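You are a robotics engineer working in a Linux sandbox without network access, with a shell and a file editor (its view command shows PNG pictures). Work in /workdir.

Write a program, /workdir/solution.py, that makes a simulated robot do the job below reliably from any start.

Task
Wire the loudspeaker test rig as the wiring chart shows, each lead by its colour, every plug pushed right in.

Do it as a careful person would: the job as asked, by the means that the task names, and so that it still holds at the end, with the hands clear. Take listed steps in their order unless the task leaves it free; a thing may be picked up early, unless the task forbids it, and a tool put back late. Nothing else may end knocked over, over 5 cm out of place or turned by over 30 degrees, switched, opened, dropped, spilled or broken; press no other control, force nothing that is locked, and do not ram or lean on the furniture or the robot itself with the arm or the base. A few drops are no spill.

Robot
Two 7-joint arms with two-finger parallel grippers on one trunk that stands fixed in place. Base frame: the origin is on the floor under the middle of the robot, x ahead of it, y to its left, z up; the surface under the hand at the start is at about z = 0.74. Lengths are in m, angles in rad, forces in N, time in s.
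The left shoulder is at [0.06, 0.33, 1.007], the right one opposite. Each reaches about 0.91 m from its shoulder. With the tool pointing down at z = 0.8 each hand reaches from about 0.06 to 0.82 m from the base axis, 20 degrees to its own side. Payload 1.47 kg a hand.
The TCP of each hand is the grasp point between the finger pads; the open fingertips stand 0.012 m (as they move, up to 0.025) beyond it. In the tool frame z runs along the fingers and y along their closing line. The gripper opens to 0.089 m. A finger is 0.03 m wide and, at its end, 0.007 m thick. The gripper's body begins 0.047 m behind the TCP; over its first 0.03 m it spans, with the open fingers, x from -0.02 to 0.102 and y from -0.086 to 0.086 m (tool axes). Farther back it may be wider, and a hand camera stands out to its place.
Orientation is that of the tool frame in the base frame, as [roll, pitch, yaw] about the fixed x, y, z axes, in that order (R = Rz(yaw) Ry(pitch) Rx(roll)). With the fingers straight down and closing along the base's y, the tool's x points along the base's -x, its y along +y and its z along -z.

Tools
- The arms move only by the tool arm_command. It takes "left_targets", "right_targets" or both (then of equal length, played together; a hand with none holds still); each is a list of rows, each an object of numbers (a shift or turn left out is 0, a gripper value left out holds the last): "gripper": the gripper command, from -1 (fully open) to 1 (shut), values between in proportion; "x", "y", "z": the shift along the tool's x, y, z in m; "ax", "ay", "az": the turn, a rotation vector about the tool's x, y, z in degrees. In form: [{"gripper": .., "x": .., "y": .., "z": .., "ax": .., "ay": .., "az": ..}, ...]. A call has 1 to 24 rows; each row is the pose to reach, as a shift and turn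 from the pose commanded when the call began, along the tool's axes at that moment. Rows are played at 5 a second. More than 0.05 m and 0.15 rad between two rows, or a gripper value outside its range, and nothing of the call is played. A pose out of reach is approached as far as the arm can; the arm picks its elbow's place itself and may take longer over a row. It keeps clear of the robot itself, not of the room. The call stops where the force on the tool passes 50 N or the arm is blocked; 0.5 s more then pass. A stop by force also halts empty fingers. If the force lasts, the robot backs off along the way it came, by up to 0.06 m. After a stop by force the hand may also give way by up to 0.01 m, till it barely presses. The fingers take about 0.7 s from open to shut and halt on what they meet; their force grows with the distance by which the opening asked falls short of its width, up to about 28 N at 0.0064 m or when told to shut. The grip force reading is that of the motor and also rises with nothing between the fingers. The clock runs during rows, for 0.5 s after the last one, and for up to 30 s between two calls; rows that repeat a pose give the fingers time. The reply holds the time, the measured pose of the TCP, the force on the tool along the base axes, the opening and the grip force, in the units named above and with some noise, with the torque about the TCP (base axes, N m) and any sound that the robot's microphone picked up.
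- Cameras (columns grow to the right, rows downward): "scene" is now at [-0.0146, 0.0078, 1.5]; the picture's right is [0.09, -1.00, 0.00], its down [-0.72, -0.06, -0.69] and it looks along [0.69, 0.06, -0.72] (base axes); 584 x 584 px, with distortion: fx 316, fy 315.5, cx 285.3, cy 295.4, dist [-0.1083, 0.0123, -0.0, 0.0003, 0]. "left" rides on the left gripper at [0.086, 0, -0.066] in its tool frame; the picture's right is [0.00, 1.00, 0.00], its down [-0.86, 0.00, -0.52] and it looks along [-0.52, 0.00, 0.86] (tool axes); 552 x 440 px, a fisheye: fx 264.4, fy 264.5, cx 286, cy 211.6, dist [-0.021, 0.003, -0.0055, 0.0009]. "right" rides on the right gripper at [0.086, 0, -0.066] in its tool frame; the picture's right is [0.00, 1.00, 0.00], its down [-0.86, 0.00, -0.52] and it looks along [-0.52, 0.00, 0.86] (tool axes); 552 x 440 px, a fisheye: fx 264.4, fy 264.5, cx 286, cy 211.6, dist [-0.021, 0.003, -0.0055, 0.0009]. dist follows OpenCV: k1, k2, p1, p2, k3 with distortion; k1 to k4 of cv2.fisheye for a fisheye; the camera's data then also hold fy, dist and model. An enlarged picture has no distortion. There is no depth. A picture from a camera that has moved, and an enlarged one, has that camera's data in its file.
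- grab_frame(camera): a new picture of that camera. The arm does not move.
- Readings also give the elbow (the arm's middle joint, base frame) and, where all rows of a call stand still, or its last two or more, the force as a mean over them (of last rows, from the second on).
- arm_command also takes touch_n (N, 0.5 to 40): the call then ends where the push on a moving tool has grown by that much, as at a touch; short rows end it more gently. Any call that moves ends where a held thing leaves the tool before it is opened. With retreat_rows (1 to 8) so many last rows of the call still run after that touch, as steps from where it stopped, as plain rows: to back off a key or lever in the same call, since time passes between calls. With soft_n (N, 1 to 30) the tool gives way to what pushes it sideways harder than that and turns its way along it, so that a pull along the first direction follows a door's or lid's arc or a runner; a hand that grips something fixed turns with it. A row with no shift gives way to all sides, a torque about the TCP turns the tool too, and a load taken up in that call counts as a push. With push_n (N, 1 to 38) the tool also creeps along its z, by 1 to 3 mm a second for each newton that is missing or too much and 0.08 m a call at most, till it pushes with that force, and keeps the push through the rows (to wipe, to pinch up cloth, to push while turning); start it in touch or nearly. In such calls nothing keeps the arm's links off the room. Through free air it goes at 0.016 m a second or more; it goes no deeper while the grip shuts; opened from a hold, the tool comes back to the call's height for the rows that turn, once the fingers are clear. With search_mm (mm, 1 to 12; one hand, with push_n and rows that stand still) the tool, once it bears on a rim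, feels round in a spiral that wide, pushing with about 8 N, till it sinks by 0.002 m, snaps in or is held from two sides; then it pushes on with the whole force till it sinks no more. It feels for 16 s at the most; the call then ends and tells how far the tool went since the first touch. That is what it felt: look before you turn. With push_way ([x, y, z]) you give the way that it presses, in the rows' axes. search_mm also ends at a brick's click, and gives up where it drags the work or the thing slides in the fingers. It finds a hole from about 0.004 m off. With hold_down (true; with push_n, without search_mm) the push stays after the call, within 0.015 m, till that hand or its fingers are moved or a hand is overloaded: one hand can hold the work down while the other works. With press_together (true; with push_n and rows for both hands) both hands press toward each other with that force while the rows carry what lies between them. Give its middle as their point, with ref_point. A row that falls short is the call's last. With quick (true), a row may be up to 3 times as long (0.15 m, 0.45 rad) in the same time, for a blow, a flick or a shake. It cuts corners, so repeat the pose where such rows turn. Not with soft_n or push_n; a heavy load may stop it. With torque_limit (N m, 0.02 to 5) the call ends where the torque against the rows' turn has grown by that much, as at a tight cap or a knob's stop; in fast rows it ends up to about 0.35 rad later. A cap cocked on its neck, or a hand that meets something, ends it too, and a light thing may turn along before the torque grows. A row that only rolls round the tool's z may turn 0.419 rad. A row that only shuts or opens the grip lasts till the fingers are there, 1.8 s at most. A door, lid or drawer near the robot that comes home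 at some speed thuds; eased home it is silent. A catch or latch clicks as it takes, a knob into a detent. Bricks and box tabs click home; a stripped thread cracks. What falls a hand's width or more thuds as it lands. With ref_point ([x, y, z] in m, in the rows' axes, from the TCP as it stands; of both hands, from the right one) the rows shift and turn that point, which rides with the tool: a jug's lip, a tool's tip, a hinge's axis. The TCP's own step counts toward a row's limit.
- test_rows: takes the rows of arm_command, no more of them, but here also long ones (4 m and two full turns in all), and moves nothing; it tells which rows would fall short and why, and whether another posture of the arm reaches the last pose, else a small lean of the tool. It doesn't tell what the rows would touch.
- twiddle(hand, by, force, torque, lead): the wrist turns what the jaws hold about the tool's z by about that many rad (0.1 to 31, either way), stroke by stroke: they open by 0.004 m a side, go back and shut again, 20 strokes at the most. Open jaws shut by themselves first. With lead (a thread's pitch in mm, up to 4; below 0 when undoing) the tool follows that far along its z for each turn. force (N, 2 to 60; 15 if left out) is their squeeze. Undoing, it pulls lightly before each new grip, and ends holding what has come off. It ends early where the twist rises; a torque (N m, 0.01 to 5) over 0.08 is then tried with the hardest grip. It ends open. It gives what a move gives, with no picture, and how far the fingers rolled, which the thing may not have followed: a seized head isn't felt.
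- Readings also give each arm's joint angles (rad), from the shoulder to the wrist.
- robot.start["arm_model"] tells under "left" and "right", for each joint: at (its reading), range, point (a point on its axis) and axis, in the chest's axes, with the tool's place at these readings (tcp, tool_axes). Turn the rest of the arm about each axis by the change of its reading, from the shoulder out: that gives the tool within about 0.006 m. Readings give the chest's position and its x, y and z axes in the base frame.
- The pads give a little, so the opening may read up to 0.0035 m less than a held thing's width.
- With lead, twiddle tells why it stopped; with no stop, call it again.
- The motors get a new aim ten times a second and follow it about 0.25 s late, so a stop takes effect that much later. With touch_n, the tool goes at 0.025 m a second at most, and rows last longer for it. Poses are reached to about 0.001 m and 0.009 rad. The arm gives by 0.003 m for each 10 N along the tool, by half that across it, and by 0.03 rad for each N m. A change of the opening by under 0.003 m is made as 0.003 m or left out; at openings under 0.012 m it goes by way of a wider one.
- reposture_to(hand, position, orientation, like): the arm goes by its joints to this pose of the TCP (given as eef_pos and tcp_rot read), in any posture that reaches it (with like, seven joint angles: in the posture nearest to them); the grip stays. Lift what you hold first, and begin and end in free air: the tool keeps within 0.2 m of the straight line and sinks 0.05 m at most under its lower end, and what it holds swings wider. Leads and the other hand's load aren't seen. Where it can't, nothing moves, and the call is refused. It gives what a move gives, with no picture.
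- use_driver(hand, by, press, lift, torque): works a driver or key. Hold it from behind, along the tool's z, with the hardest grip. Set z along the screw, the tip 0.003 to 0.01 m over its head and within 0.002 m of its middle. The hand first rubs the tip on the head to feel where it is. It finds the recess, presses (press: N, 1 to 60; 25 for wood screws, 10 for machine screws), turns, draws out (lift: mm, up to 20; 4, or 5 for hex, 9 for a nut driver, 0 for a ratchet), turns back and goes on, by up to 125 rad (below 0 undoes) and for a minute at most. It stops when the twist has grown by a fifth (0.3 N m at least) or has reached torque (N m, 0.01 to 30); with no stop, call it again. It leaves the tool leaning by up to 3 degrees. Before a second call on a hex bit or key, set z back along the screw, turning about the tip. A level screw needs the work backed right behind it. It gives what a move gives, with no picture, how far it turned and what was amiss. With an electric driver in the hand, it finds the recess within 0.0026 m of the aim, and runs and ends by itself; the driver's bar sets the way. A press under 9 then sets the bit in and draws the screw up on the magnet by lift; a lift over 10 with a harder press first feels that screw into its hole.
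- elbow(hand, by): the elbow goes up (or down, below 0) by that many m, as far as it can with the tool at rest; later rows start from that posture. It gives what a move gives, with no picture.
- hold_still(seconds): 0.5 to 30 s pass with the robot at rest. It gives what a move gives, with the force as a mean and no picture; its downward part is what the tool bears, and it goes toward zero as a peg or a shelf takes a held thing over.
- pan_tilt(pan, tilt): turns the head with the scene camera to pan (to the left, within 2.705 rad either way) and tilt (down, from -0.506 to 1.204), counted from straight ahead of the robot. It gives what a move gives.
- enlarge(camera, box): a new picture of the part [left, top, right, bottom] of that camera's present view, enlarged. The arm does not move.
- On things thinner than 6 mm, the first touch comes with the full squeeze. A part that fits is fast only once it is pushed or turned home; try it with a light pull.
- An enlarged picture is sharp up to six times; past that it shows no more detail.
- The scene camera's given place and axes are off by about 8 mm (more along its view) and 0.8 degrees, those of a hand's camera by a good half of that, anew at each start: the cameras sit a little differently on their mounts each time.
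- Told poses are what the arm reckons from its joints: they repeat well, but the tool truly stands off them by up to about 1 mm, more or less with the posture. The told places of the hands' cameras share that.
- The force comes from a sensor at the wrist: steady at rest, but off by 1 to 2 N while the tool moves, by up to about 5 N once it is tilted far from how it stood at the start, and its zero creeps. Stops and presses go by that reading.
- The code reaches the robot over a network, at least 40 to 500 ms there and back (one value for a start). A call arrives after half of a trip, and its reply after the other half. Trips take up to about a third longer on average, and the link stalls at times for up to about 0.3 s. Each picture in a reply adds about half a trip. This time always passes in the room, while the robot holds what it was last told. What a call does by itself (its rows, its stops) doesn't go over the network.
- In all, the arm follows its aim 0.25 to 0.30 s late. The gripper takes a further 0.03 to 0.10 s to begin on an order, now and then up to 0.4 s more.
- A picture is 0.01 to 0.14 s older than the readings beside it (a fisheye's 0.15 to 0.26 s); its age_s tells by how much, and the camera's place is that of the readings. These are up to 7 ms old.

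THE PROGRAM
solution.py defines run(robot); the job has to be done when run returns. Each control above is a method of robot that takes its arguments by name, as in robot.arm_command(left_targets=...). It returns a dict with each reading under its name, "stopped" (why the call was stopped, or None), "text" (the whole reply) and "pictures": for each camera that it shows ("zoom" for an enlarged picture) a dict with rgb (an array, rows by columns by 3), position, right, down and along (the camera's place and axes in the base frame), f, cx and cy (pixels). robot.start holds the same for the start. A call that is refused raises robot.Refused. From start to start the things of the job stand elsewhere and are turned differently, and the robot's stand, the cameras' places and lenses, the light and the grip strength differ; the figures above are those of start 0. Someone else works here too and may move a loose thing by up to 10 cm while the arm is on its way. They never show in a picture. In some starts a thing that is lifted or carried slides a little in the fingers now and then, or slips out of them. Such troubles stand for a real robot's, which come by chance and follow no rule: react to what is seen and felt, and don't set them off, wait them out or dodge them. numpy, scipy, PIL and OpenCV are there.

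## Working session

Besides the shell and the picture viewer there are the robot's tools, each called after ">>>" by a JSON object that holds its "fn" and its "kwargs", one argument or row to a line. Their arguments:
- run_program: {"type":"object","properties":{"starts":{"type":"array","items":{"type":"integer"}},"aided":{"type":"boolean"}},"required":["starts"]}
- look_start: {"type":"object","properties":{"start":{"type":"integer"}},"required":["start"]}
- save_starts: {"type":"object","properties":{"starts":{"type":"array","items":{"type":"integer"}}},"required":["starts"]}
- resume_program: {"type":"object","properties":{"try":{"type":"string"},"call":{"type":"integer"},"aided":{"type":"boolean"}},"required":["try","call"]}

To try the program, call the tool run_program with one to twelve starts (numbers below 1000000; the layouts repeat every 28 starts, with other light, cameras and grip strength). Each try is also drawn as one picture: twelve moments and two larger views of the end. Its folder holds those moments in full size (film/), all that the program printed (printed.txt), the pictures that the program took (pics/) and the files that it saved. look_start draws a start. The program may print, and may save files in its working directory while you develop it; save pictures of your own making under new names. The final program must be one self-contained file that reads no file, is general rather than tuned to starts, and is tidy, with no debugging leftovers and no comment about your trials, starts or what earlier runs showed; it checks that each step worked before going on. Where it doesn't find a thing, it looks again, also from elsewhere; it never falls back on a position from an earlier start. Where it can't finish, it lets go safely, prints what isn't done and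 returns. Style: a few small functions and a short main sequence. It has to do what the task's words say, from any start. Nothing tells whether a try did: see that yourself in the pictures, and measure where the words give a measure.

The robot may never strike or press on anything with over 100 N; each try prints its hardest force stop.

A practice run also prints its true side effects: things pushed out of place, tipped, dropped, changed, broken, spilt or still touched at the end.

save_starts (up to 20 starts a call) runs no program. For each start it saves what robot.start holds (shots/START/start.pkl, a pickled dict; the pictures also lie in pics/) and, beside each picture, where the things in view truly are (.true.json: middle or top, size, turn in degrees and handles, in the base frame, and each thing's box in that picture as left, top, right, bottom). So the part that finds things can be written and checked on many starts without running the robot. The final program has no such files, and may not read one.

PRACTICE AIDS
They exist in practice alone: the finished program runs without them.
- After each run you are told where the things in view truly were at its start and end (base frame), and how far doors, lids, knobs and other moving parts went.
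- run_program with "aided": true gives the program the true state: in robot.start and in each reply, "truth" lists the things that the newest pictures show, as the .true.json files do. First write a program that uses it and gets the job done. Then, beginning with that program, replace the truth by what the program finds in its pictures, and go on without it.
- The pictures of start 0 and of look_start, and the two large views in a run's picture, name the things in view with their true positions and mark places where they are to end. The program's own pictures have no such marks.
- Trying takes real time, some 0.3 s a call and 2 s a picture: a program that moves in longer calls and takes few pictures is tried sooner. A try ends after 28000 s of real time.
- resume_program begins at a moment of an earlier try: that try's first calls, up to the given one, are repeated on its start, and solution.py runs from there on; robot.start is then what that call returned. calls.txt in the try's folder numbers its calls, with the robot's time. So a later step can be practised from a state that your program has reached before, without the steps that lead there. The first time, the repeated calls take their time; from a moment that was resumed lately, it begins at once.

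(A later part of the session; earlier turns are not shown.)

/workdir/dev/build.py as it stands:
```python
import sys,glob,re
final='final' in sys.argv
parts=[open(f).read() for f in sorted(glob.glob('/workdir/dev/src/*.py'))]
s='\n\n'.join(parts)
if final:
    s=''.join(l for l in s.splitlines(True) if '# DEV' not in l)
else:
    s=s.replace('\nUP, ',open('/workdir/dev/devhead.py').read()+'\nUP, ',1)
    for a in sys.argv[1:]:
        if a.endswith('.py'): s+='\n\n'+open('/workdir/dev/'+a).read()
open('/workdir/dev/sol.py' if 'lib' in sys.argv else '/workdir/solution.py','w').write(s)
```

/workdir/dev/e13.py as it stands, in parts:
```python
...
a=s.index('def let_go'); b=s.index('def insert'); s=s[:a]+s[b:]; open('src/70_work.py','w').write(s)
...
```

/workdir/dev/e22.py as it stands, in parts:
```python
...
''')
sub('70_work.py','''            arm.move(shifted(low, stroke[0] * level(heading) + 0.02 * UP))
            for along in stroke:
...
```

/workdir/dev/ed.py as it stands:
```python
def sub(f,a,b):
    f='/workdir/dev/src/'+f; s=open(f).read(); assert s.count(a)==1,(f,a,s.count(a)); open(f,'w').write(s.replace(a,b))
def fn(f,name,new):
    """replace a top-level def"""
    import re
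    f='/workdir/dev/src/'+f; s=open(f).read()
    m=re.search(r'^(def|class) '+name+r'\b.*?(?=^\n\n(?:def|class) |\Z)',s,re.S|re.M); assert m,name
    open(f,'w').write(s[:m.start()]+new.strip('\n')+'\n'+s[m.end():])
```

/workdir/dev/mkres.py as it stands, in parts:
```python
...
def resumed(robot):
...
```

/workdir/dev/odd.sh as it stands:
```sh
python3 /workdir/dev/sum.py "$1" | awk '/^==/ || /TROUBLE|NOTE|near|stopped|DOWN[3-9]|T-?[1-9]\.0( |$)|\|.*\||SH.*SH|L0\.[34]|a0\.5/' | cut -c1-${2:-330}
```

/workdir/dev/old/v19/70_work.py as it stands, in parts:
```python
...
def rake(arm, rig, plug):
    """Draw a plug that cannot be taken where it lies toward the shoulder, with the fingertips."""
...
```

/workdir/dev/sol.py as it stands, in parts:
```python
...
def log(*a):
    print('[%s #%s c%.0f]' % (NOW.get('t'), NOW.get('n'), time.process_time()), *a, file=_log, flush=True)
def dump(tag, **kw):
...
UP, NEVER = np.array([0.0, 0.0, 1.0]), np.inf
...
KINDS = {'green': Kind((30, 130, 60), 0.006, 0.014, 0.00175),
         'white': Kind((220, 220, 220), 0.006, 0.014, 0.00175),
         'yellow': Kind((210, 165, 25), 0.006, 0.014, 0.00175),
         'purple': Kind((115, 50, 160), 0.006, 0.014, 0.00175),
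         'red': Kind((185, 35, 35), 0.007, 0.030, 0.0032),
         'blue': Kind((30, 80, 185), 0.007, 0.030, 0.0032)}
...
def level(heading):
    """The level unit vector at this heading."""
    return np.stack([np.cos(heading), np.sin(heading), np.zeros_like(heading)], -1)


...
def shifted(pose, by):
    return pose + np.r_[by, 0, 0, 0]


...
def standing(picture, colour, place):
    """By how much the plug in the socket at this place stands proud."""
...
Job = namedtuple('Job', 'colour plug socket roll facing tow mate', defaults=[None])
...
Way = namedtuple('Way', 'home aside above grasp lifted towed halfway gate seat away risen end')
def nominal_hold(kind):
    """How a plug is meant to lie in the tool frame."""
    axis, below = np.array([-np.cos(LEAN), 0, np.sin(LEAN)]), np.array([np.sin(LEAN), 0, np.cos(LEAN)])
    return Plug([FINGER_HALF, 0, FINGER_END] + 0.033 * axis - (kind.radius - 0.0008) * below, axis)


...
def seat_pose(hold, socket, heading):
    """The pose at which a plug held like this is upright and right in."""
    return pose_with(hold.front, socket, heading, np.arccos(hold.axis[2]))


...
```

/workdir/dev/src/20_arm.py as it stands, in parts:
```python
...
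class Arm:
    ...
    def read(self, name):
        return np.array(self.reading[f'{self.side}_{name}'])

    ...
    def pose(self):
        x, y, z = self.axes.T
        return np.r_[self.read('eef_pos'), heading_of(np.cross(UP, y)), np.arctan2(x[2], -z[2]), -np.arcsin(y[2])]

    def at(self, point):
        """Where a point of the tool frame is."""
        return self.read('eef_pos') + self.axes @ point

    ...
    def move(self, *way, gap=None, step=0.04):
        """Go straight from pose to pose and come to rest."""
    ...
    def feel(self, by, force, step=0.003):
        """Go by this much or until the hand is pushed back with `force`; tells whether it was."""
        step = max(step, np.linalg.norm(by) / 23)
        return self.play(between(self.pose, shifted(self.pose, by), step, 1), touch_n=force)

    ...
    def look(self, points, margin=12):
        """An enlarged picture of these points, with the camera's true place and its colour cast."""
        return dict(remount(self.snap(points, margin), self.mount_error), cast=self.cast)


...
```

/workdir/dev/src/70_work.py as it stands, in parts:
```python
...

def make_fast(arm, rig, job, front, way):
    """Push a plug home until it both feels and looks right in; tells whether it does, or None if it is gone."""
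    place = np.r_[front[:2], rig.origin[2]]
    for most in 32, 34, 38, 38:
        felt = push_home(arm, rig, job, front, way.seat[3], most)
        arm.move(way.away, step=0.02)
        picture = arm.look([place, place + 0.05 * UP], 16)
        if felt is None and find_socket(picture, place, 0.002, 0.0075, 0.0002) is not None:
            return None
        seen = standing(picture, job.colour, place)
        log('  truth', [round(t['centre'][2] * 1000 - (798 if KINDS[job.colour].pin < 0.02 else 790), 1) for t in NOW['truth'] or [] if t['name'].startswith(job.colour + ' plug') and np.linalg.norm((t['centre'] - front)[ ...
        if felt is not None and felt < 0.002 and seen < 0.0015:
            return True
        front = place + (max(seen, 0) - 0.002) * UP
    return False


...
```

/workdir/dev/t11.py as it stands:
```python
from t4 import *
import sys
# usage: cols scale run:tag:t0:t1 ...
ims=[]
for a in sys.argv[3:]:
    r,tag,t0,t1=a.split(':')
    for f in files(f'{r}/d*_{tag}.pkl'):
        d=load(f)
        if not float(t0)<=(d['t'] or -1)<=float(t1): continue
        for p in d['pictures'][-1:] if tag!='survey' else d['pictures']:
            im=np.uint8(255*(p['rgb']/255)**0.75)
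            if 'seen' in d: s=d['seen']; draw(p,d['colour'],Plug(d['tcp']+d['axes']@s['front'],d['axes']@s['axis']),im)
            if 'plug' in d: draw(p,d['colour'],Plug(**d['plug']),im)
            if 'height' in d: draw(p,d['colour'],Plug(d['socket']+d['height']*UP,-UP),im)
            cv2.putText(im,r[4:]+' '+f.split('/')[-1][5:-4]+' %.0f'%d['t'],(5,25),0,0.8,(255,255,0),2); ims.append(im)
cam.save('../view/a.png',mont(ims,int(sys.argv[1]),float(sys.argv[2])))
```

>>> {"fn": "run_program", "kwargs": {
  "starts": [224,247,244,242],
  "aided": true
}}

```text
start 224: the program ran to its end; ended at 1146 s after 799 calls; force stops 0; side effects: none; picture: runs/076_start224/film.png
truly, at the start (base frame, m): green lead middle [0.629, -0.167, 0.743]; green plug middle [0.494, -0.029, 0.746], turned -138.0 degrees; green plug middle [0.765, -0.304, 0.746], turned 47.0 degrees; white lead middle [0.643, -0.131, 0.743]; white plug middle [0.509, 0.008, 0.746], turned -139.0 degrees; white plug middle [0.778, -0.27, 0.746], turned 46.0 degrees; red lead middle [0.666, -0.108, 0.743]; red plug middle [0.524, 0.035, 0.747], turned -138.0 degrees; red plug middle [0.808, -0.25, 0.747], turned 47.0 degrees; yellow lead middle [0.67, -0.07, 0.743]; yellow plug middle [0.534, 0.067, 0.746], turned 57.0 degrees; yellow plug middle [0.807, -0.206, 0.746], turned 50.0 degrees; blue lead middle [0.758, -0.092, 0.743]; blue plug middle [0.609, 0.043, 0.747], turned -135.0 degrees; blue plug middle [0.908, -0.226, 0.747], turned 50.0 degrees; purple lead middle [0.687, 0.034, 0.743]
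truly, at the end (base frame, m): green lead middle [0.439, -0.189, 0.86]; green plug middle [0.387, -0.08, 0.798], turned -79.0 degrees; green plug middle [0.526, -0.22, 0.798], turned -93.0 degrees; white lead middle [0.421, -0.108, 0.822]; white plug middle [0.363, -0.056, 0.798], turned -78.0 degrees; white plug middle [0.433, -0.126, 0.798], turned -83.0 degrees; red lead middle [0.622, -0.371, 0.857]; red plug middle [0.599, -0.292, 0.79], turned 44.0 degrees; red plug middle [0.693, -0.386, 0.79], turned -51.0 degrees; yellow lead middle [0.546, -0.259, 0.868]; yellow plug middle [0.457, -0.15, 0.798], turned -111.0 degrees; yellow plug middle [0.645, -0.338, 0.798], turned 116.0 degrees; blue lead middle [0.649, -0.345, 0.825]; blue plug middle [0.575, -0.268, 0.79], turned -106.0 degrees; blue plug middle [0.669, -0.362, 0.793], turned -135.0 degrees; purple lead middle [0.542, -0.25, 0.867]
Not done: no plug is right in at socket 11.

start 247: the program ran to its end; ended at 984 s after 665 calls; force stops 0; side effects: none; picture: runs/076_start247/film.png
truly, at the start (base frame, m): green lead middle [0.529, 0.151, 0.746]; green plug middle [0.34, 0.186, 0.746], turned -97.0 degrees; green plug middle [0.721, 0.144, 0.746], turned 92.0 degrees; white lead middle [0.618, 0.148, 0.744]; white plug middle [0.43, 0.159, 0.746], turned 70.0 degrees; white plug middle [0.807, 0.178, 0.746], turned -84.0 degrees; red lead middle [0.597, 0.248, 0.743]; red plug middle [0.396, 0.235, 0.747], turned -89.0 degrees; red plug middle [0.797, 0.261, 0.747], turned 96.0 degrees; yellow lead middle [0.523, 0.275, 0.743]; yellow plug middle [0.33, 0.275, 0.746], turned 102.0 degrees; yellow plug middle [0.716, 0.275, 0.746], turned 96.0 degrees; blue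 lead middle [0.547, 0.305, 0.743]; blue plug middle [0.346, 0.305, 0.747], turned -94.0 degrees; blue plug middle [0.748, 0.305, 0.747], turned 93.0 degrees; purple lead middle [0.523, 0.335, 0.743]
truly, at the end (base frame, m): green lead middle [0.426, 0.027, 0.868]; green plug middle [0.33, 0.067, 0.798], turned -167.0 degrees; green plug middle [0.528, 0.067, 0.798], turned 117.0 degrees; white lead middle [0.356, 0.03, 0.885]; white plug middle [0.296, 0.067, 0.798], turned -108.0 degrees; white plug middle [0.395, 0.067, 0.798], turned 123.0 degrees; red lead middle [0.707, 0.041, 0.892]; red plug middle [0.63, 0.067, 0.79], turned -78.0 degrees; red plug middle [0.763, 0.067, 0.79], turned 112.0 degrees; yellow lead middle [0.566, 0.051, 0.865]; yellow plug middle [0.429, 0.067, 0.798], turned -103.0 degrees; yellow plug middle [0.695, 0.067, 0.798], turned 148.0 degrees; blue lead middle [0.677, 0.043, 0.891]; blue plug middle [0.596, 0.067, 0.79], turned -91.0 degrees; blue plug middle [0.729, 0.067, 0.79], turned 116.0 degrees; purple lead middle [0.553, 0.064, 0.847]
All plugs are in.

start 244: the program ran to its end; ended at 955 s after 730 calls; force stops 0; side effects: none; picture: runs/076_start244/film.png
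truly, at the start (base frame, m): green lead middle [0.605, 0.222, 0.743]; green plug middle [0.416, 0.187, 0.748], turned -78.0 degrees; green plug middle [0.796, 0.252, 0.746], turned 98.0 degrees; white lead middle [0.513, 0.248, 0.743]; white plug middle [0.321, 0.242, 0.746], turned -91.0 degrees; white plug middle [0.707, 0.254, 0.746], turned 94.0 degrees; red lead middle [0.547, 0.292, 0.743]; red plug middle [0.346, 0.293, 0.747], turned -93.0 degrees; red plug middle [0.748, 0.291, 0.747], turned 92.0 degrees; yellow lead middle [0.523, 0.325, 0.743]; yellow plug middle [0.33, 0.325, 0.746], turned 102.0 degrees; yellow plug middle [0.716, 0.325, 0.746], turned 95.0 degrees; blue lead middle [0.547, 0.355, 0.743]; blue plug middle [0.346, 0.355, 0.747], turned -94.0 degrees; blue plug middle [0.748, 0.355, 0.747], turned 93.0 degrees; purple lead middle [0.536, 0.39, 0.743]
truly, at the end (base frame, m): green lead middle [0.42, 0.092, 0.885]; green plug middle [0.33, 0.117, 0.798], turned -72.0 degrees; green plug middle [0.528, 0.117, 0.798], turned 63.0 degrees; white lead middle [0.35, 0.07, 0.875]; white plug middle [0.296, 0.117, 0.798], turned -123.0 degrees; white plug middle [0.395, 0.117, 0.798], turned 98.0 degrees; red lead middle [0.699, 0.073, 0.878]; red plug middle [0.63, 0.117, 0.79], turned -92.0 degrees; red plug middle [0.763, 0.117, 0.79], turned 54.0 degrees; yellow lead middle [0.564, 0.098, 0.865]; yellow plug middle [0.429, 0.117, 0.798], turned -103.0 degrees; yellow plug middle [0.695, 0.117, 0.798], turned 134.0 degrees; blue lead middle [0.676, 0.088, 0.889]; blue plug middle [0.596, 0.117, 0.79], turned -92.0 degrees; blue plug middle [0.729, 0.117, 0.79], turned 115.0 degrees; purple lead middle [0.549, 0.1, 0.881]
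All plugs are in.

start 242: the program ran to its end; ended at 929 s after 672 calls; force stops 0; side effects: none; picture: runs/076_start242/film.png
truly, at the start (base frame, m): green lead middle [0.502, -0.246, 0.743]; green plug middle [0.368, -0.107, 0.746], turned -138.0 degrees; green plug middle [0.637, -0.384, 0.746], turned 46.0 degrees; white lead middle [0.521, -0.218, 0.743]; white plug middle [0.385, -0.081, 0.746], turned -138.0 degrees; white plug middle [0.658, -0.354, 0.746], turned 47.0 degrees; red lead middle [0.56, -0.214, 0.743]; red plug middle [0.418, -0.071, 0.747], turned -138.0 degrees; red plug middle [0.702, -0.356, 0.747], turned 47.0 degrees; yellow lead middle [0.548, -0.159, 0.743]; yellow plug middle [0.411, -0.023, 0.746], turned 58.0 degrees; yellow plug middle [0.685, -0.295, 0.746], turned 52.0 degrees; blue lead middle [0.602, -0.172, 0.743]; blue plug middle [0.46, -0.029, 0.747], turned -139.0 degrees; blue plug middle [0.745, -0.313, 0.747], turned 48.0 degrees; purple lead middle [0.606, -0.133, 0.743]
truly, at the end (base frame, m): green lead middle [0.338, -0.293, 0.861]; green plug middle [0.281, -0.186, 0.798], turned -125.0 degrees; green plug middle [0.421, -0.326, 0.798], turned -45.0 degrees; white lead middle [0.323, -0.184, 0.813]; white plug middle [0.257, -0.162, 0.798], turned -119.0 degrees; white plug middle [0.327, -0.232, 0.798], turned -38.0 degrees; red lead middle [0.532, -0.474, 0.891]; red plug middle [0.493, -0.398, 0.79], turned -121.0 degrees; red plug middle [0.587, -0.492, 0.79], turned 72.0 degrees; yellow lead middle [0.436, -0.364, 0.867]; yellow plug middle [0.351, -0.256, 0.798], turned -119.0 degrees; yellow plug middle [0.539, -0.444, 0.798], turned 102.0 degrees; blue lead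 middle [0.531, -0.458, 0.876]; blue plug middle [0.469, -0.374, 0.79], turned -121.0 degrees; blue plug middle [0.563, -0.468, 0.79], turned 89.0 degrees; purple lead middle [0.416, -0.345, 0.892]
All plugs are in.
```

```bash
cd /workdir/dev; sh odd.sh '076*' 300; cat > st.py <<'E'
import re,glob,sys,numpy as np
np.set_printoptions(linewidth=220)
for r in sorted(sum([glob.glob('/workdir/runs/'+a) for a in sys.argv[1:]],[])):
    T=open(r+'/log.txt').read(); L=T.splitlines()
    z=[float(l.split('[')[2].split(']')[0].split()[2]) for l in L if 'located' in l]
    f=lambda pat:np.array([float(x) for x in re.findall(pat,T)])
    q=lambda a:'%.1f/%.1f/%.1f'%(a.min(),np.median(a),a.max()) if len(a) else '-'
    ring=np.array([np.hypot(*map(float,x.split())) for x in re.findall(r'aim.*ring \S+ \[(.*?)\]',T)])
    cal=re.findall(r'adjust.*\[(.*?)\]\n',T)[-1].split()
    print(r[-12:],'cal',' '.join(c[:4] for c in cal),'z',q(np.array(z)),'down',q(f(r'high (\S+)')),'ring',q(ring),'touch',q(f(r'enter touch (\S+)')),'sh',q(f(r'shoulder \S+ \S+ (\S+)')),'stand',q(f(r'standing \S+ (\S+)')))
E
python3 st.py '076*' '075*22[46]' '075*24[2-7]'
```

```text
== 076_start224
#190 white [257 155] s2 REV tow [-71 0 100] L0.7 h44 d0 H210 | a0.65 l12.8 r0.21 #206 NOTE sweep | a0.68 l12.8 r0.94 e3.1/9.7F SHT-0.9/34.8 S0.0/0.73 T0.0
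#365 yellow [21 207] s3>[348 171] L0.72 h180 d0 H30 | a0.79 l13.5 r0.43 #379 NOTE sweep | a0.79 l13.4 r0.44 #387 NOTE sweep | a0.79 l13.3 r0.43 #392 NOTE sweep | a0.79 l13.5 r0.93 e1.4/8.8F SHT-0.1/35.6 S-0.2/0.79 T0.0
#481 blue [99 245] s7 tow [-160 0 80]>[311 255] L0.65 h183 d0 H30 | a0.85 l12.3 r0.94 e3.5/18.3F SHT0.2/33.7 #525(near 0.9 dq 0.04) S0.2/0.7 T0.0
#536 blue [317 239] s10 REV tow [0 0 50] L0.65 h119 d0 H180 | a0.7 l11.9 r0.92 #552 NOTE sweep | a0.72 l11.6 r0.73 #560 NOTE sweep | a0.7 l11.7 r0.36 #565 NOTE sweep | a0.72 l12.5 r0.66 #571 NOTE sweep | a0.75 l13.0 r0.37 #578 NOTE sweep | a0.72 l13.3 r0.35 #584 NOTE sweep | a0.69 l12.5 r0.29 #589 N
#605 blue [310 228] s10 REV roll009 tow [0 0 50] L0.67 h158 d0 H180 DOWN1.2 | a0.67 l12.6 r0.92 e7.2/19.3F SHF1.0/34.3 S1.6/0.8 T3.0 SHF0.6/37. S2.0/0.76 T3.0 SHF0.6/38.3 S2.4/0.8 T3.0 SHF0.4/41.3 S1.8/0.78 T3.0 #697 TROUBLE the blue plug is not right in its socket
== 076_start242
#188 white [282 124] s2 REV tow [-38 0 100] L0.68 h28 d6 H210 | a0.56 l21.2 r0.93 e2.0/2.2F | a0.58 l23.9 r0.91 e0.8/0.9F | a0.66 l14.1 r0.68 e5.7/12.6F SHT-1.2/35.4 S-0.6/0.69 T0.0
== 076_start244
#105 white [250 132] s2 tow [-38 0 100] L0.72 h21 d11 H-15 | a0.7 l11.7 r0.42 #120 NOTE sweep | a0.72 l12.1 r0.8 e1.0/12.6T SHF-1.1/36.5 S-0.4/0.69 T0.0
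#159 green [515 136] s5 tow [-39 132 200]>[253 143] L0.66 h8 d-1 H-30 | a0.8 l13.2 r0.42 #175 NOTE sweep | a0.81 l13.1 r0.41 #183 NOTE sweep | a0.81 l13.0 r0.88 e1.8/9.5F SHT-1.2/33.2 S-1.4/0.64 T0.0
#384 yellow [21 207] s3>[350 169] L0.73 h-180 d0 H-15 | a0.77 l12.8 r0.49 #399 NOTE sweep | a0.77 l12.7 r0.8 e4.0/9.8F SHT-1.1/37.6 S-0.8/0.61 T0.0
#603 purple [35 271] s4 roll003>[347 208] L0.63 h-180 d0 H-15 | a0.77 l12.7 r0.31 #618 NOTE sweep | a0.78 l12.8 r0.38 #626 NOTE sweep | a0.78 l12.9 r0.44 #631 NOTE sweep | a0.78 l12.7 r0.83 e2.4/9.5F SHT-1.3/35.2 S-0.2/0.71 T
#669 purple [358 192] s6 tow [-92 0 100] L0.63 h76 d4 H0 | a0.7 l16.1 r0.41 #685 NOTE sweep | a0.73 l16.4 r0.78 e4.5/10.6F SHT-0.9/33.3 S-1.0/0.6 T #722 END [0, 1, 2, 3, 4, 5, 6, 7, 8, 9, 10, 11]
== 076_start247
#141 white [119 94] s0 roll-006 tow [-78 156 200]>[236 140] L0.65 h168 d2 H-15 #154(near 0.1 dq 0.26) | a0.74 l13.1 r0.91 e2.8/9.1F SHT-1.2/39. S-0.4/0.74 T0.0 #181(near 0.0 dq 1.41)
075_start224 cal 0.07 0.27 0.84 z 0.3/4.7/8.0 down -3.0/1.2/8.9 ring 0.4/1.1/2.1 touch -2.5/1.7/5.5 sh -0.3/0.3/1.2 stand -1.0/0.6/3.0
075_start226 cal 0.10 0.27 0.63 z 4.9/6.3/8.5 down -2.8/-0.7/0.7 ring 0.1/0.2/0.9 touch 1.3/3.1/6.2 sh -1.3/-0.9/-0.6 stand -1.0/0.1/0.6
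075_start242 cal 0.10 0.37 0.71 z 4.2/6.4/7.7 down -3.1/0.7/2.7 ring 0.1/0.4/1.4 touch -1.1/5.8/7.6 sh -0.1/0.2/0.5 stand -2.0/0.0/1.2
075_start243 cal 0.06 0.13 0.23 z 4.9/5.8/8.1 down -3.8/-0.2/0.4 ring 0.0/0.1/0.5 touch 1.3/2.9/4.8 sh -1.0/0.5/2.2 stand -0.2/0.0/0.8
075_start244 cal 0.23 0.50 1.08 z -0.9/4.8/6.7 down -3.0/-0.8/8.4 ring 0.4/0.8/1.1 touch 0.5/3.3/4.5 sh -1.6/-1.3/-1.0 stand -1.2/-0.6/0.2
075_start245 cal 0.10 0.24 0.32 z 5.1/6.1/7.7 down -3.2/-0.3/1.3 ring 0.1/0.3/0.5 touch 0.4/2.8/7.1 sh -1.3/-0.8/-0.4 stand -0.6/-0.2/1.0
075_start246 cal 0.12 0.39 0.65 z 5.0/5.9/7.4 down -3.1/-0.8/-0.5 ring 0.0/0.4/1.0 touch -0.3/1.1/3.3 sh -1.3/0.8/3.3 stand -1.0/-0.2/0.4
075_start247 cal 0.08 0.16 0.21 z 4.7/5.8/7.3 down -3.2/-0.8/2.9 ring 0.1/0.2/0.8 touch -0.8/0.7/4.1 sh -1.7/-1.1/2.2 stand -1.2/0.0/4.0
076_start224 cal 0.07 0.16 0.32 z 4.3/6.0/7.1 down -0.5/-0.2/2.1 ring 0.1/0.5/1.3 touch -0.3/2.5/7.2 sh -1.2/-0.1/1.0 stand -0.6/0.0/2.4
076_start242 cal 0.06 0.14 0.21 z 5.6/6.3/7.1 down -2.9/-0.4/1.0 ring 0.1/0.4/1.4 touch 0.8/3.4/5.9 sh -1.2/-1.0/-0.8 stand -0.8/-0.4/0.0
076_start244 cal 0.06 0.36 0.73 z 3.7/5.3/6.3 down -2.8/-0.4/0.3 ring 0.5/0.9/1.2 touch 1.0/4.0/4.9 sh -1.3/-1.0/-0.7 stand -1.4/-0.5/0.4
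076_start247 cal 0.04 0.13 0.24 z 5.0/5.7/6.7 down -2.9/-0.4/1.6 ring 0.1/0.2/0.4 touch -0.0/2.9/4.1 sh -1.2/-0.9/-0.6 stand -1.0/-0.4/0.0
```

```bash
cd /workdir/dev; python3 sum.py '076_start224' | tail -8 | cut -c1-520; grep "   aim" ../runs/076_start224/log.txt | cut -c1-20 | tr '\n' ' '; grep -B2 -A2 "#181 " ../runs/076_start247/log.txt | cut -c1-200
```

```text
#307 red [461 172] s11 REV roll-006 tow [-5 0 50] L0.64 h-8 d0 H180 | a0.74 l12.4 r0.93 e4.0/28.2F SHT-1.2/35.6 S-0.2/0.67 T0.0
#365 yellow [21 207] s3>[348 171] L0.72 h180 d0 H30 | a0.79 l13.5 r0.43 #379 NOTE sweep | a0.79 l13.4 r0.44 #387 NOTE sweep | a0.79 l13.3 r0.43 #392 NOTE sweep | a0.79 l13.5 r0.93 e1.4/8.8F SHT-0.1/35.6 S-0.2/0.79 T0.0
#430 yellow [377 189] s9 roll012 tow [-6 0 100] L0.72 h52 d0 H45 DOWN2.1 | a0.76 l12.1 r0.91 e2.3/12.6T SHF0.0/33.3 S0.4/0.78 T0.0
#481 blue [99 245] s7 tow [-160 0 80]>[311 255] L0.65 h183 d0 H30 | a0.85 l12.3 r0.94 e3.5/18.3F SHT0.2/33.7 #525(near 0.9 dq 0.04) S0.2/0.7 T0.0
#536 blue [317 239] s10 REV tow [0 0 50] L0.65 h119 d0 H180 | a0.7 l11.9 r0.92 #552 NOTE sweep | a0.72 l11.6 r0.73 #560 NOTE sweep | a0.7 l11.7 r0.36 #565 NOTE sweep | a0.72 l12.5 r0.66 #571 NOTE sweep | a0.75 l13.0 r0.37 #578 NOTE sweep | a0.72 l13.3 r0.35 #584 NOTE sweep | a0.69 l12.5 r0.29 #589 NOTE a cord lies over socket 11 0.014 #594 TROUBLE a cord lies over socket 11
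#605 blue [310 228] s10 REV roll009 tow [0 0 50] L0.67 h158 d0 H180 DOWN1.2 | a0.67 l12.6 r0.92 e7.2/19.3F SHF1.0/34.3 S1.6/0.8 T3.0 SHF0.6/37. S2.0/0.76 T3.0 SHF0.6/38.3 S2.4/0.8 T3.0 SHF0.4/41.3 S1.8/0.78 T3.0 #697 TROUBLE the blue plug is not right in its socket
#705 purple [-37 316] s4 roll003 tow [78 -16 0]>[327 223] L0.62 h173 d0 H30 | a0.79 l12.6 r0.92 e2.2/9.2F SHT0.2/32.8 S0.0/0.76 T
#753 purple [385 219] s6 roll012 tow [-83 0 100] L0.68 h57 d0 H30 DOWN2.0 | a0.78 l12.3 r0.9 e1.0/10.5F SHT-0.1/36.2 S-0.6/0.66 T #799 END [0, 1, 2, 3, 4, 5, 6, 7, 8, 9, 11]
[94.3 #54 c21]   aim [169.4 #104 c31]   a [244.8 #157 c40]   a [321.0 #206 c49]   a [337.2 #214 c50]   a [412.0 #264 c58]   a [495.6 #323 c66]   a [570.3 #379 c72]   a [586.1 #387 c73]   a [595.5 #392 c73]   a [605.3 #398 c74]   a [668.5 #446 c79]   a [733.1 #497 c84]   a [807.5 #552 c89]   a [823.3 #560 c89]   a [832.3 #565 c90]   a [842.0 #571 c91]   a [852.0 #578 c91]   a [861.4 #584 c92]   a [871.8 #589 c92]   a [930.0 #620 c97]   a [1053.5 #721 c100]   [1111.5 #769 c103]   [288.6 #180 c33]   standing white -0.4 0.74
[288.6 #180 c33]   truth [0.0]
[293.0 #181 c33]    move left 15 off [ 1.1  0.4 -0.4] q [ 2.55 -0.48 -2.04  1.54 -0.43  1.39 -1.03] elbow [0.22 0.38 1.26] unforeseen 1.41 near 0.0
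[293.0 #181 c33]   plan 0.01 0 of 1  {}
[298.9 #188 c34]   found white 0.97 [253. 143.] 34
[298.9 #188 c34]   found yellow 0.97 [ 21. 207.] -180
```

```bash
cd /workdir/dev; python3 t11.py 4 0.55 076_start224:aim:800:935 076_start224:seat:935:975 076_start224:end:0:2000 076_start224:aim:560:610
```

```text
(no output)
```

View /workdir/view/a.png

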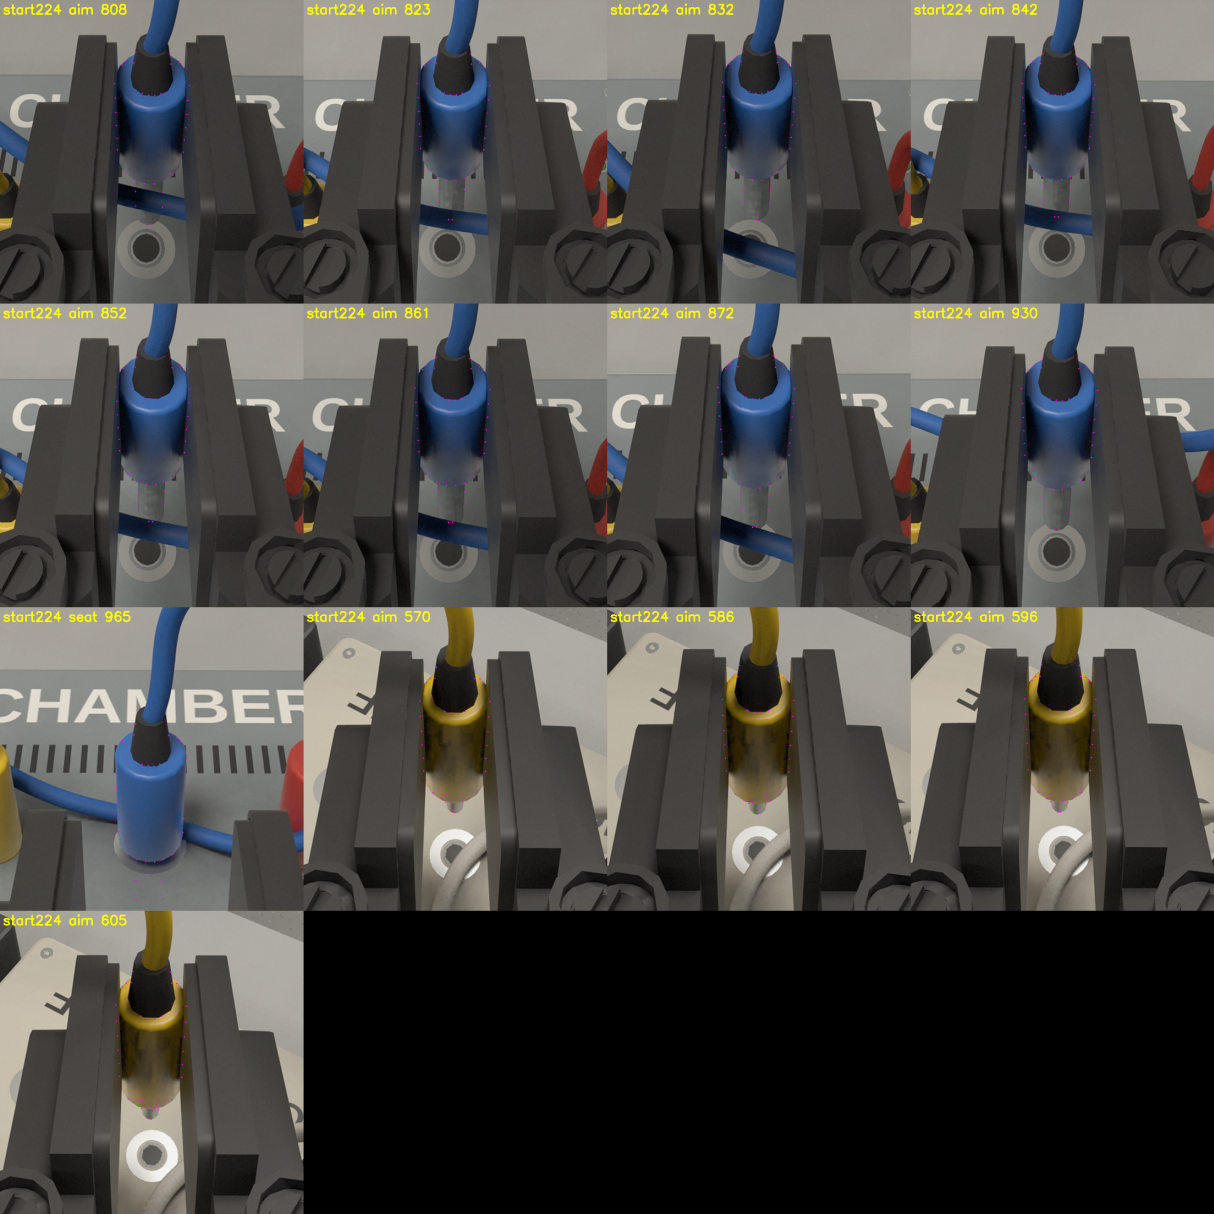

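```bash
cd /workdir/dev; cat mkres.py; cat res.py | head -60; cat x_held.py; ls ../shots | tr '\n' ' '; grep -l "is not right in its socket" ../runs/0[4-7]*/log.txt; for r in $(grep -l "is not right in its socket" ../runs/0[4-7]*/log.txt); do echo $r; grep -E "standing \S+ ([2-9]|1\.[5-9])" $r | head -2; done
```

```text
# python3 mkres.py run:call ... [n=jobs] [extra.py]  -> solution.py that resumes
import sys,re,pickle,numpy as np,subprocess,cam
S={}; n=1; extra=[]
for a in sys.argv[1:]:
    if a.startswith('n='): n=int(a[2:]); continue
    if a.endswith('.py'): extra.append(a); continue
    r,call=a.split(':'); L=open(f'../runs/{r}/log.txt').read(); k=int(r.split('start')[1])
    st=pickle.load(open(f'../shots/{k}/start.pkl','rb'))
    m=re.search(r'(\{.*\}) STATE (\S+) (\[.*?\]) (\[.*?\]) (\[.*?\]) (\S+) (\[.*?\])',L)
    filled=[];job=None
    for l in L.splitlines():
        c=re.match(r'\[\S+ #(\d+) ',l)
        if not c or int(c[1])>int(call): continue
        j=re.search(r'>> .*socket (\d+)',l)
        if j: job=int(j[1])
        if ' standing ' in l: filled.append(job)
    t=[float(l.split()[1]) for l in open(f'../runs/{r}/calls.txt') if l.split()[0]==call][0]
    tl=lambda v:{k:tl(x) for k,x in v.items()} if isinstance(v,dict) else np.asarray(v).tolist()
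    lens={k:tl(v) for k,v in st['pictures'][m[2]].items() if k in('f','fy','cx','cy','dist','model')}
    S[t]=dict(wiring=eval(m[1]),side=m[2],err=eval(m[3]),cast=eval(m[4]),origin=eval(m[5]),heading=float(m[6]),chart=eval(m[7]),filled=filled,lens=lens,model={m[2]:tl(st['arm_model'][m[2]])},chest=[tl(st['chest position']),tl(st['chest axes'])])
open('res.py','w').write('STATES = '+repr(S)+f'\nNJOBS = {n}\n'+'''
def resumed(robot):
    s = STATES[min(STATES, key=lambda t: abs(t - robot.start['time_s']))]
    start = dict(robot.start, arm_model=s['model'], pictures={s['side']: dict(s['lens'], rgb=np.zeros((440, 552, 3)))})
    start['chest position'], start['chest axes'] = s['chest']
    robot = Spy(robot); robot.start = start
    rig = Rig(s['origin'], s['heading']); rig.chart = np.array(s['chart']), 0.45; rig.filled = dict.fromkeys(s['filled'], True)
    arm = Arm(robot, s['side']); arm.mount_error, arm.cast = np.array(s['err']), np.array(s['cast'])
    NOW['near'] = lambda arm: nearness(arm, rig, arm.read('joint angles')[None]).max().round(1)
    return robot, arm, rig, s
class Enough(Exception): pass
def run(robot):
    global plug_in
    robot, arm, rig, s = resumed(robot); count = []; plain = plug_in
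    def plug_in(*a):
        plain(*a); count.append(1)
        if len(count) >= NJOBS: raise Enough
    go_home(arm, rig)
    with suppress(Enough): wire(arm, rig, s['wiring'])
    log('END', sorted(k for k in rig.filled if rig.filled[k]))
    for u in 0.12, 0.33:
        with suppress(Trouble):
            set_out(arm, rig, [[rig.home, rig.pose(u, 0.17, 0.14, 0, 0.9)]]); arm.move(rig.pose(u, 0.17, 0.14, 0, 0.9))
            dump('end', pictures=[arm.look(rig.at([[u - 0.15, 0, 0], [u + 0.15, 0, 0.12]]), 0)]); arm.move(rig.home)
''')
subprocess.run(['python3','build.py','res.py']+extra)
STATES = {371.3: {'wiring': {'green': [1, 5], 'white': [0, 2], 'yellow': [3, 9], 'purple': [4, 6], 'red': [8, 11], 'blue': [7, 10]}, 'side': 'left', 'err': [-0.0019470318084308488, -0.002072993508190116, 0.0020608014145579844, -0.0062484678071263915, 0.0023016487650436668, -0.0027796614565434295], 'cast': [0.9439252336448598, 1.0093457943925233, 1.0467289719626167], 'origin': [0.2964899404053735, -0.03354896140611735, 0.7862759367761729], 'heading': 0.001197110207089009, 'chart': [0.023500000000000243, 0.3, -0.046], 'filled': [0, 2, 11, 8], 'lens': {'f': 264.4, 'cx': 286.0, 'cy': 211.6, 'fy': 264.5, 'dist': [-0.021, 0.003, -0.0055, 0.0009], 'model': 'fisheye'}, 'model': {'left': {'at': [-1.04371, -0.87965, 0.69324, 2.12075, 0.52517, 1.74236, 2.68536], 'range': [[-3.05433, 3.05433], [-2.02458, 2.05949], [-3.05433, 3.05433], [-0.05236, 3.15905], [-3.05433, 3.05433], [-1.65806, 3.10669], [-3.05433, 3.05433]], 'point': [[0.06, 0.33, 0.0], [0.06, 0.33, 0.0], [-0.0536, 0.1349, 0.1868], [-0.0116, 0.1403, 0.2179], [0.2978, 0.2495, 0.343], [0.2978, 0.2495, 0.343], [0.3662, 0.283, 0.2461]], 'axis': [[0.0, 0.0, -1.0], [-0.8643, 0.5031, 0.0], [0.3876, 0.6659, -0.6374], [-0.4599, 0.739, 0.4923], [-0.8837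, -0.4353, -0.1722], [-0.4416, 0.8972, -0.0017], [-0.0021, 0.0009, 1.0]], 'slides': [False, False, False, False, False, False, False], 'tcp': [0.3665, 0.2828, 0.0963], 'tool_axes': [[-1.0, -0.0012, -0.0021], [-0.0012, 1.0, -0.0009], [0.0021, -0.0009, -1.0]]}}, 'chest': [[-0.0, 0.0002, 1.0069], [[1.0, 0.0004, 0.0], [-0.0004, 1.0, 0.0], [0.0, 0.0, 1.0]]]}, 316.3: {'wiring': {'green': [1, 5], 'white': [0, 2], 'yellow': [3, 9], 'purple': [4, 6], 'red': [8, 11], 'blue': [7, 10]}, 'side': 'left', 'err': [-0.0018791993415019134, 0.0017907720329625768, -0.0043939618143760085, 0.0029739299681415515, 0.006354926488024929, 0.00028712816238293684], 'cast': [1.006578947368421, 1.006578947368421, 0.986842105263158], 'origin': [0.29632206910037934, -0.03301885874387355, 0.7857106575497768], 'heading': 0.0021184140615654224, 'chart': [-0.012999999999999734, 0.3, -0.046], 'filled': [1, 5, 0, 2], 'lens': {'f': 264.4, 'cx': 286.0, 'cy': 211.6, 'fy': 264.5, 'dist': [-0.021, 0.003, -0.0055, 0.0009], 'model': 'fisheye'}, 'model': {'left': {'at': [-1.03515, -0.51435, 0.90635, 2.22721, 0.41766, 1.27566, 2.81696], 'range': [[-3.05433, 3.05433], [-2.02458, 2.05949], [-3.05433, 3.05433], [-0.05236, 3.15905], [-3.05433, 3.05433], [-1.65806, 3.10669], [-3.05433, 3.05433]], 'point': [[0.06, 0.33, 0.0], [0.06, 0.33, 0.0], [-0.0136, 0.2061, 0.2551], [0.0364, 0.2092, 0.271], [0.3764, 0.2907, 0.2391], [0.3764, 0.2907, 0.2391], [0.4485, 0.3149, 0.1421]], 'axis': [[0.0, 0.0, -1.0], [-0.8599, 0.5104, 0.0], [0.2511, 0.423, -0.8707], [-0.1804, 0.9042, 0.3872], [-0.9066, -0.3055, 0.2911], [-0.3196, 0.9476, -0.0008], [-0.0001, 0.0008, 1.0]], 'slides': [False, False, False, False, False, False, False], 'tcp': [0.4485, 0.3148, -0.0077], 'tool_axes': [[-1.0, -0.0007, -0.0001], [-0.0007, 1.0, -0.0008], [0.0001, -0.0008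, -1.0]]}}, 'chest': [[-0.0, 0.0001, 1.0072], [[1.0, 0.0, 0.0], [0.0, 1.0, 0.0], [0.0, 0.0, 1.0]]]}}
NJOBS = 2

def resumed(robot):
    s = STATES[min(STATES, key=lambda t: abs(t - robot.start['time_s']))]
    start = dict(robot.start, arm_model=s['model'], pictures={s['side']: dict(s['lens'], rgb=np.zeros((440, 552, 3)))})
    start['chest position'], start['chest axes'] = s['chest']
    robot = Spy(robot); robot.start = start
    rig = Rig(s['origin'], s['heading']); rig.chart = np.array(s['chart']), 0.45; rig.filled = dict.fromkeys(s['filled'], True)
    arm = Arm(robot, s['side']); arm.mount_error, arm.cast = np.array(s['err']), np.array(s['cast'])
    NOW['near'] = lambda arm: nearness(arm, rig, arm.read('joint angles')[None]).max().round(1)
    return robot, arm, rig, s
class Enough(Exception): pass
def run(robot):
    global plug_in
    robot, arm, rig, s = resumed(robot); count = []; plain = plug_in
    def plug_in(*a):
        plain(*a); count.append(1)
        if len(count) >= NJOBS: raise Enough
    go_home(arm, rig)
    with suppress(Enough): wire(arm, rig, s['wiring'])
    log('END', sorted(k for k in rig.filled if rig.filled[k]))
    for u in 0.12, 0.33:
        with suppress(Trouble):
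            set_out(arm, rig, [[rig.home, rig.pose(u, 0.17, 0.14, 0, 0.9)]]); arm.move(rig.pose(u, 0.17, 0.14, 0, 0.9))
            dump('end', pictures=[arm.look(rig.at([[u - 0.15, 0, 0], [u + 0.15, 0, 0.12]]), 0)]); arm.move(rig.home)
HELD = {'colour': 'purple', 'socket': 4}
def run(robot):
    robot, arm, rig, s = resumed(robot)
    job = Job(HELD['colour'], None, HELD['socket'], 0, 0, np.zeros(3)); kind = KINDS[job.colour]
    heading = arm.pose[3]
    front = insert(arm, rig, job, nominal_hold(kind), heading)
    seat = seat_pose(nominal_hold(kind), rig.sockets[job.socket], heading)
    way = Way(*[None] * 12)._replace(seat=seat, away=shifted(seat, -0.045 * level(heading) + 0.03 * UP))
    log('END', make_fast(arm, rig, job, front, way))
0 1 10 100 11 111 119 12 120 124 127 13 132 134 14 145 15 16 17 18 188 19 190 2 20 200 201 202 203 204 205 206 207 208 209 21 210 211 212 213 214 215 216 217 218 219 22 23 24 25 26 27 3 4 5 56 58 6 7 77 78 8 84 9 90 91 92 95 98 ../runs/042_start95/log.txt
../runs/048_start119/log.txt
../runs/058_start145/log.txt
../runs/067_start188/log.txt
../runs/075_start224/log.txt
../runs/075_start247/log.txt
../runs/076_start224/log.txt
../runs/042_start95/log.txt
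[683.7 #54 c5]   standing blue 3.2 0.79
[702.5 #71 c5]   standing blue 3.6 0.78
../runs/048_start119/log.txt
[1014.7 #587 c93]   standing blue 2.4 0.57
[1037.6 #603 c93]   standing blue 2.2 0.71
../runs/058_start145/log.txt
[411.7 #274 c57]   standing red 2.8 0.77
[426.6 #288 c58]   standing red 2.0 0.5
../runs/067_start188/log.txt
[719.0 #521 c77]   standing purple 2.6 0.47
[731.3 #532 c77]   standing purple 2.4 0.79
../runs/075_start224/log.txt
[355.8 #193 c58]   standing green 2.2 0.44
[368.5 #205 c58]   standing green 2.4 0.38
../runs/075_start247/log.txt
[659.4 #419 c77]   standing blue 3.4 0.81
[679.3 #435 c77]   standing blue 4.0 0.74
../runs/076_start224/log.txt
[964.9 #653 c97]   standing blue 1.6 0.8
[984.3 #667 c97]   standing blue 2.0 0.76
```

>>> {"fn": "save_starts", "kwargs": {
  "starts": [224,247]
}}

```text
shots/224: start.pkl, pics/000_scene.true.json, pics/000_right.true.json, pics/000_left.true.json
shots/247: start.pkl, pics/000_scene.true.json, pics/000_right.true.json, pics/000_left.true.json
```

```bash
cd /workdir/dev; cp -r src old/v29; python3 - <<'E'
from ed import *
sub('70_work.py','''def make_fast(arm, rig, job, front, way):''','''def rake(arm, kind, place, heading):
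    """Run the fingertips along the lid on both sides of a plug, to push out a cord that is caught under it."""
    seat, ahead = seat_pose(nominal_hold(kind), place, heading), level(heading)
    arm.move(shifted(seat, 0.008 * UP - 0.018 * ahead), gap=2 * kind.radius + 0.005, step=0.015)
    arm.feel(-0.011 * UP, 5)
    log('  rake down', ((arm.pose - seat)[:3] * 1000).round(1), arm.read('force'))  # DEV
    arm.feel(0.04 * ahead, 25)
    log('  raked', ((arm.pose - seat)[:3] @ ahead * 1000).round(1), arm.read('force'), arm.reading.get('heard'))  # DEV
    dump('rake', pictures=[arm.look([place, place + 0.05 * UP], 16)])  # DEV


def make_fast(arm, rig, job, front, way):''')
sub('70_work.py','''        front = place + (max(seen, 0) - 0.002) * UP
''','''        if seen > 0.0015 and most > 32:
            rake(arm, KINDS[job.colour], place, way.seat[3])
        front = place + (max(seen, 0) - 0.002) * UP
''')
E
cat > x_rake.py <<'E'
def run(robot):
    robot, arm, rig, s = resumed(robot)
    heading = arm.pose[3]; tip = arm.at([0, 0, 0.02]) + 0.045 * level(heading)
    k = int(np.linalg.norm((rig.sockets - tip)[:, :2], axis=1).argmin()); colour = [c for c in s['wiring'] if k in s['wiring'][c]][0]
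    job = Job(colour, None, k, 0, 0, np.zeros(3)); kind = KINDS[colour]
    seat = seat_pose(nominal_hold(kind), rig.sockets[k], heading)
    way = Way(*[None] * 12)._replace(seat=seat, away=shifted(seat, -0.045 * level(heading) + 0.03 * UP))
    place = rig.sockets[k]
    standing(arm.look([place, place + 0.05 * UP], 16), colour, place)
    rake(arm, kind, place, heading)
    log('END', make_fast(arm, rig, job, place + 0.001 * UP, way))
E
for a in 048_start119:587 058_start145:274 067_start188:521 075_start247:419 076_start224:653; do grep -E "^${a#*:} " ../runs/${a%:*}/calls.txt | cut -c1-100; done; python3 mkres.py 048_start119:587 058_start145:274 067_start188:521 075_start247:419 076_start224:653 x_rake.py
```

```text
587 1015.2 s enlarge
274 411.7 s enlarge
521 719.1 s enlarge
419 659.6 s enlarge
653 965.0 s enlarge
```

```bash
cd /workdir/dev; python3 mkres.py 048_start119:586 058_start145:273 067_start188:520 075_start247:418 076_start224:652 x_rake.py; grep -c "" ../solution.py
```

```text
1429
```

>>> {"fn": "resume_program", "kwargs": {
  "try": "075_start247",
  "call": 418,
  "aided": true
}}

```text
start 247: the program ran to its end; ended at 690 s after 24 calls; force stops 0; side effects: none; picture: runs/078_start247/film.png
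truly, at the start (base frame, m): green lead middle [0.529, 0.151, 0.746]; green plug middle [0.34, 0.186, 0.746], turned -97.0 degrees; green plug middle [0.721, 0.144, 0.746], turned 92.0 degrees; white lead middle [0.618, 0.148, 0.744]; white plug middle [0.43, 0.159, 0.746], turned 70.0 degrees; white plug middle [0.807, 0.178, 0.746], turned -84.0 degrees; red lead middle [0.597, 0.248, 0.743]; red plug middle [0.396, 0.235, 0.747], turned -89.0 degrees; red plug middle [0.797, 0.261, 0.747], turned 96.0 degrees; yellow lead middle [0.523, 0.275, 0.743]; yellow plug middle [0.33, 0.275, 0.746], turned 102.0 degrees; yellow plug middle [0.716, 0.275, 0.746], turned 96.0 degrees; blue lead middle [0.547, 0.305, 0.743]; blue plug middle [0.346, 0.305, 0.747], turned -94.0 degrees; blue plug middle [0.748, 0.305, 0.747], turned 93.0 degrees; purple lead middle [0.523, 0.335, 0.743]
truly, at the end (base frame, m): green lead middle [0.426, 0.029, 0.869]; green plug middle [0.33, 0.067, 0.798], turned -168.0 degrees; green plug middle [0.528, 0.067, 0.798], turned 104.0 degrees; white lead middle [0.356, 0.031, 0.886]; white plug middle [0.296, 0.067, 0.798], turned -99.0 degrees; white plug middle [0.395, 0.067, 0.798], turned 120.0 degrees; red lead middle [0.739, 0.099, 0.812]; red plug middle [0.63, 0.067, 0.79], turned -75.0 degrees; yellow lead middle [0.565, 0.051, 0.866]; yellow plug middle [0.429, 0.067, 0.798], turned -101.0 degrees; yellow plug middle [0.695, 0.067, 0.798], turned 136.0 degrees; blue lead middle [0.68, 0.041, 0.888]; blue plug middle [0.596, 0.067, 0.79], turned -91.0 degrees; blue plug middle [0.729, 0.067, 0.79], turned 115.0 degrees; purple lead middle [0.523, 0.335, 0.743]; purple plug middle [0.33, 0.335, 0.746], turned 102.0 degrees
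```

>>> {"fn": "resume_program", "kwargs": {
  "try": "076_start224",
  "call": 652,
  "aided": true
}}

```text
start 224: the program ran to its end; ended at 990 s after 22 calls; force stops 0; side effects: rig red lead is still touched; picture: runs/079_start224/film.png
truly, at the start (base frame, m): green lead middle [0.629, -0.167, 0.743]; green plug middle [0.494, -0.029, 0.746], turned -138.0 degrees; green plug middle [0.765, -0.304, 0.746], turned 47.0 degrees; white lead middle [0.643, -0.131, 0.743]; white plug middle [0.509, 0.008, 0.746], turned -139.0 degrees; white plug middle [0.778, -0.27, 0.746], turned 46.0 degrees; red lead middle [0.666, -0.108, 0.743]; red plug middle [0.524, 0.035, 0.747], turned -138.0 degrees; red plug middle [0.808, -0.25, 0.747], turned 47.0 degrees; yellow lead middle [0.67, -0.07, 0.743]; yellow plug middle [0.534, 0.067, 0.746], turned 57.0 degrees; yellow plug middle [0.807, -0.206, 0.746], turned 50.0 degrees; blue lead middle [0.758, -0.092, 0.743]; blue plug middle [0.609, 0.043, 0.747], turned -135.0 degrees; blue plug middle [0.908, -0.226, 0.747], turned 50.0 degrees; purple lead middle [0.687, 0.034, 0.743]
truly, at the end (base frame, m): green lead middle [0.441, -0.189, 0.861]; green plug middle [0.387, -0.08, 0.798], turned -79.0 degrees; green plug middle [0.527, -0.22, 0.798], turned -93.0 degrees; white lead middle [0.421, -0.108, 0.822]; white plug middle [0.363, -0.056, 0.798], turned -78.0 degrees; white plug middle [0.432, -0.126, 0.798], turned -83.0 degrees; red lead middle [0.621, -0.373, 0.845]; red plug middle [0.599, -0.292, 0.79], turned 45.0 degrees; red plug middle [0.693, -0.386, 0.79], turned -51.0 degrees; yellow lead middle [0.545, -0.259, 0.865]; yellow plug middle [0.457, -0.15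, 0.798], turned -108.0 degrees; yellow plug middle [0.645, -0.338, 0.798], turned 117.0 degrees; blue lead middle [0.651, -0.34, 0.827]; blue plug middle [0.575, -0.268, 0.79], turned -106.0 degrees; blue plug middle [0.669, -0.362, 0.79], turned -137.0 degrees; purple lead middle [0.688, 0.034, 0.743]
```

```bash
cd /workdir/dev; for r in ../runs/077* ../runs/078*; do echo $r; grep -vE "move|press|lead|eased" $r/log.txt | cut -c1-160; done
```

```text
../runs/077*
../runs/078_start247
[660.6 #2 c1]   standing blue 2.0 0.8
[664.2 #4 c1]   rake down [-5.1 17.5 -2.8] [-0.6 -0.3  0.4]
[667.8 #5 c1]   raked 21.3 [-1.1  0.2  0.3] None
[673.6 #10 c1]    relief 3 0.0076 [ 0.  -0.1 -0.1]
[685.3 #20 c1]   shoulder True 0.0076 -1.2 [-2.6  1.4 34.2]
[689.8 #24 c1]   standing blue -1.6 0.6
[689.8 #24 c1]   truth [0.0]
[689.8 #24 c1] END Truegrep: ../runs/077*/log.txt: No such file or directory
```

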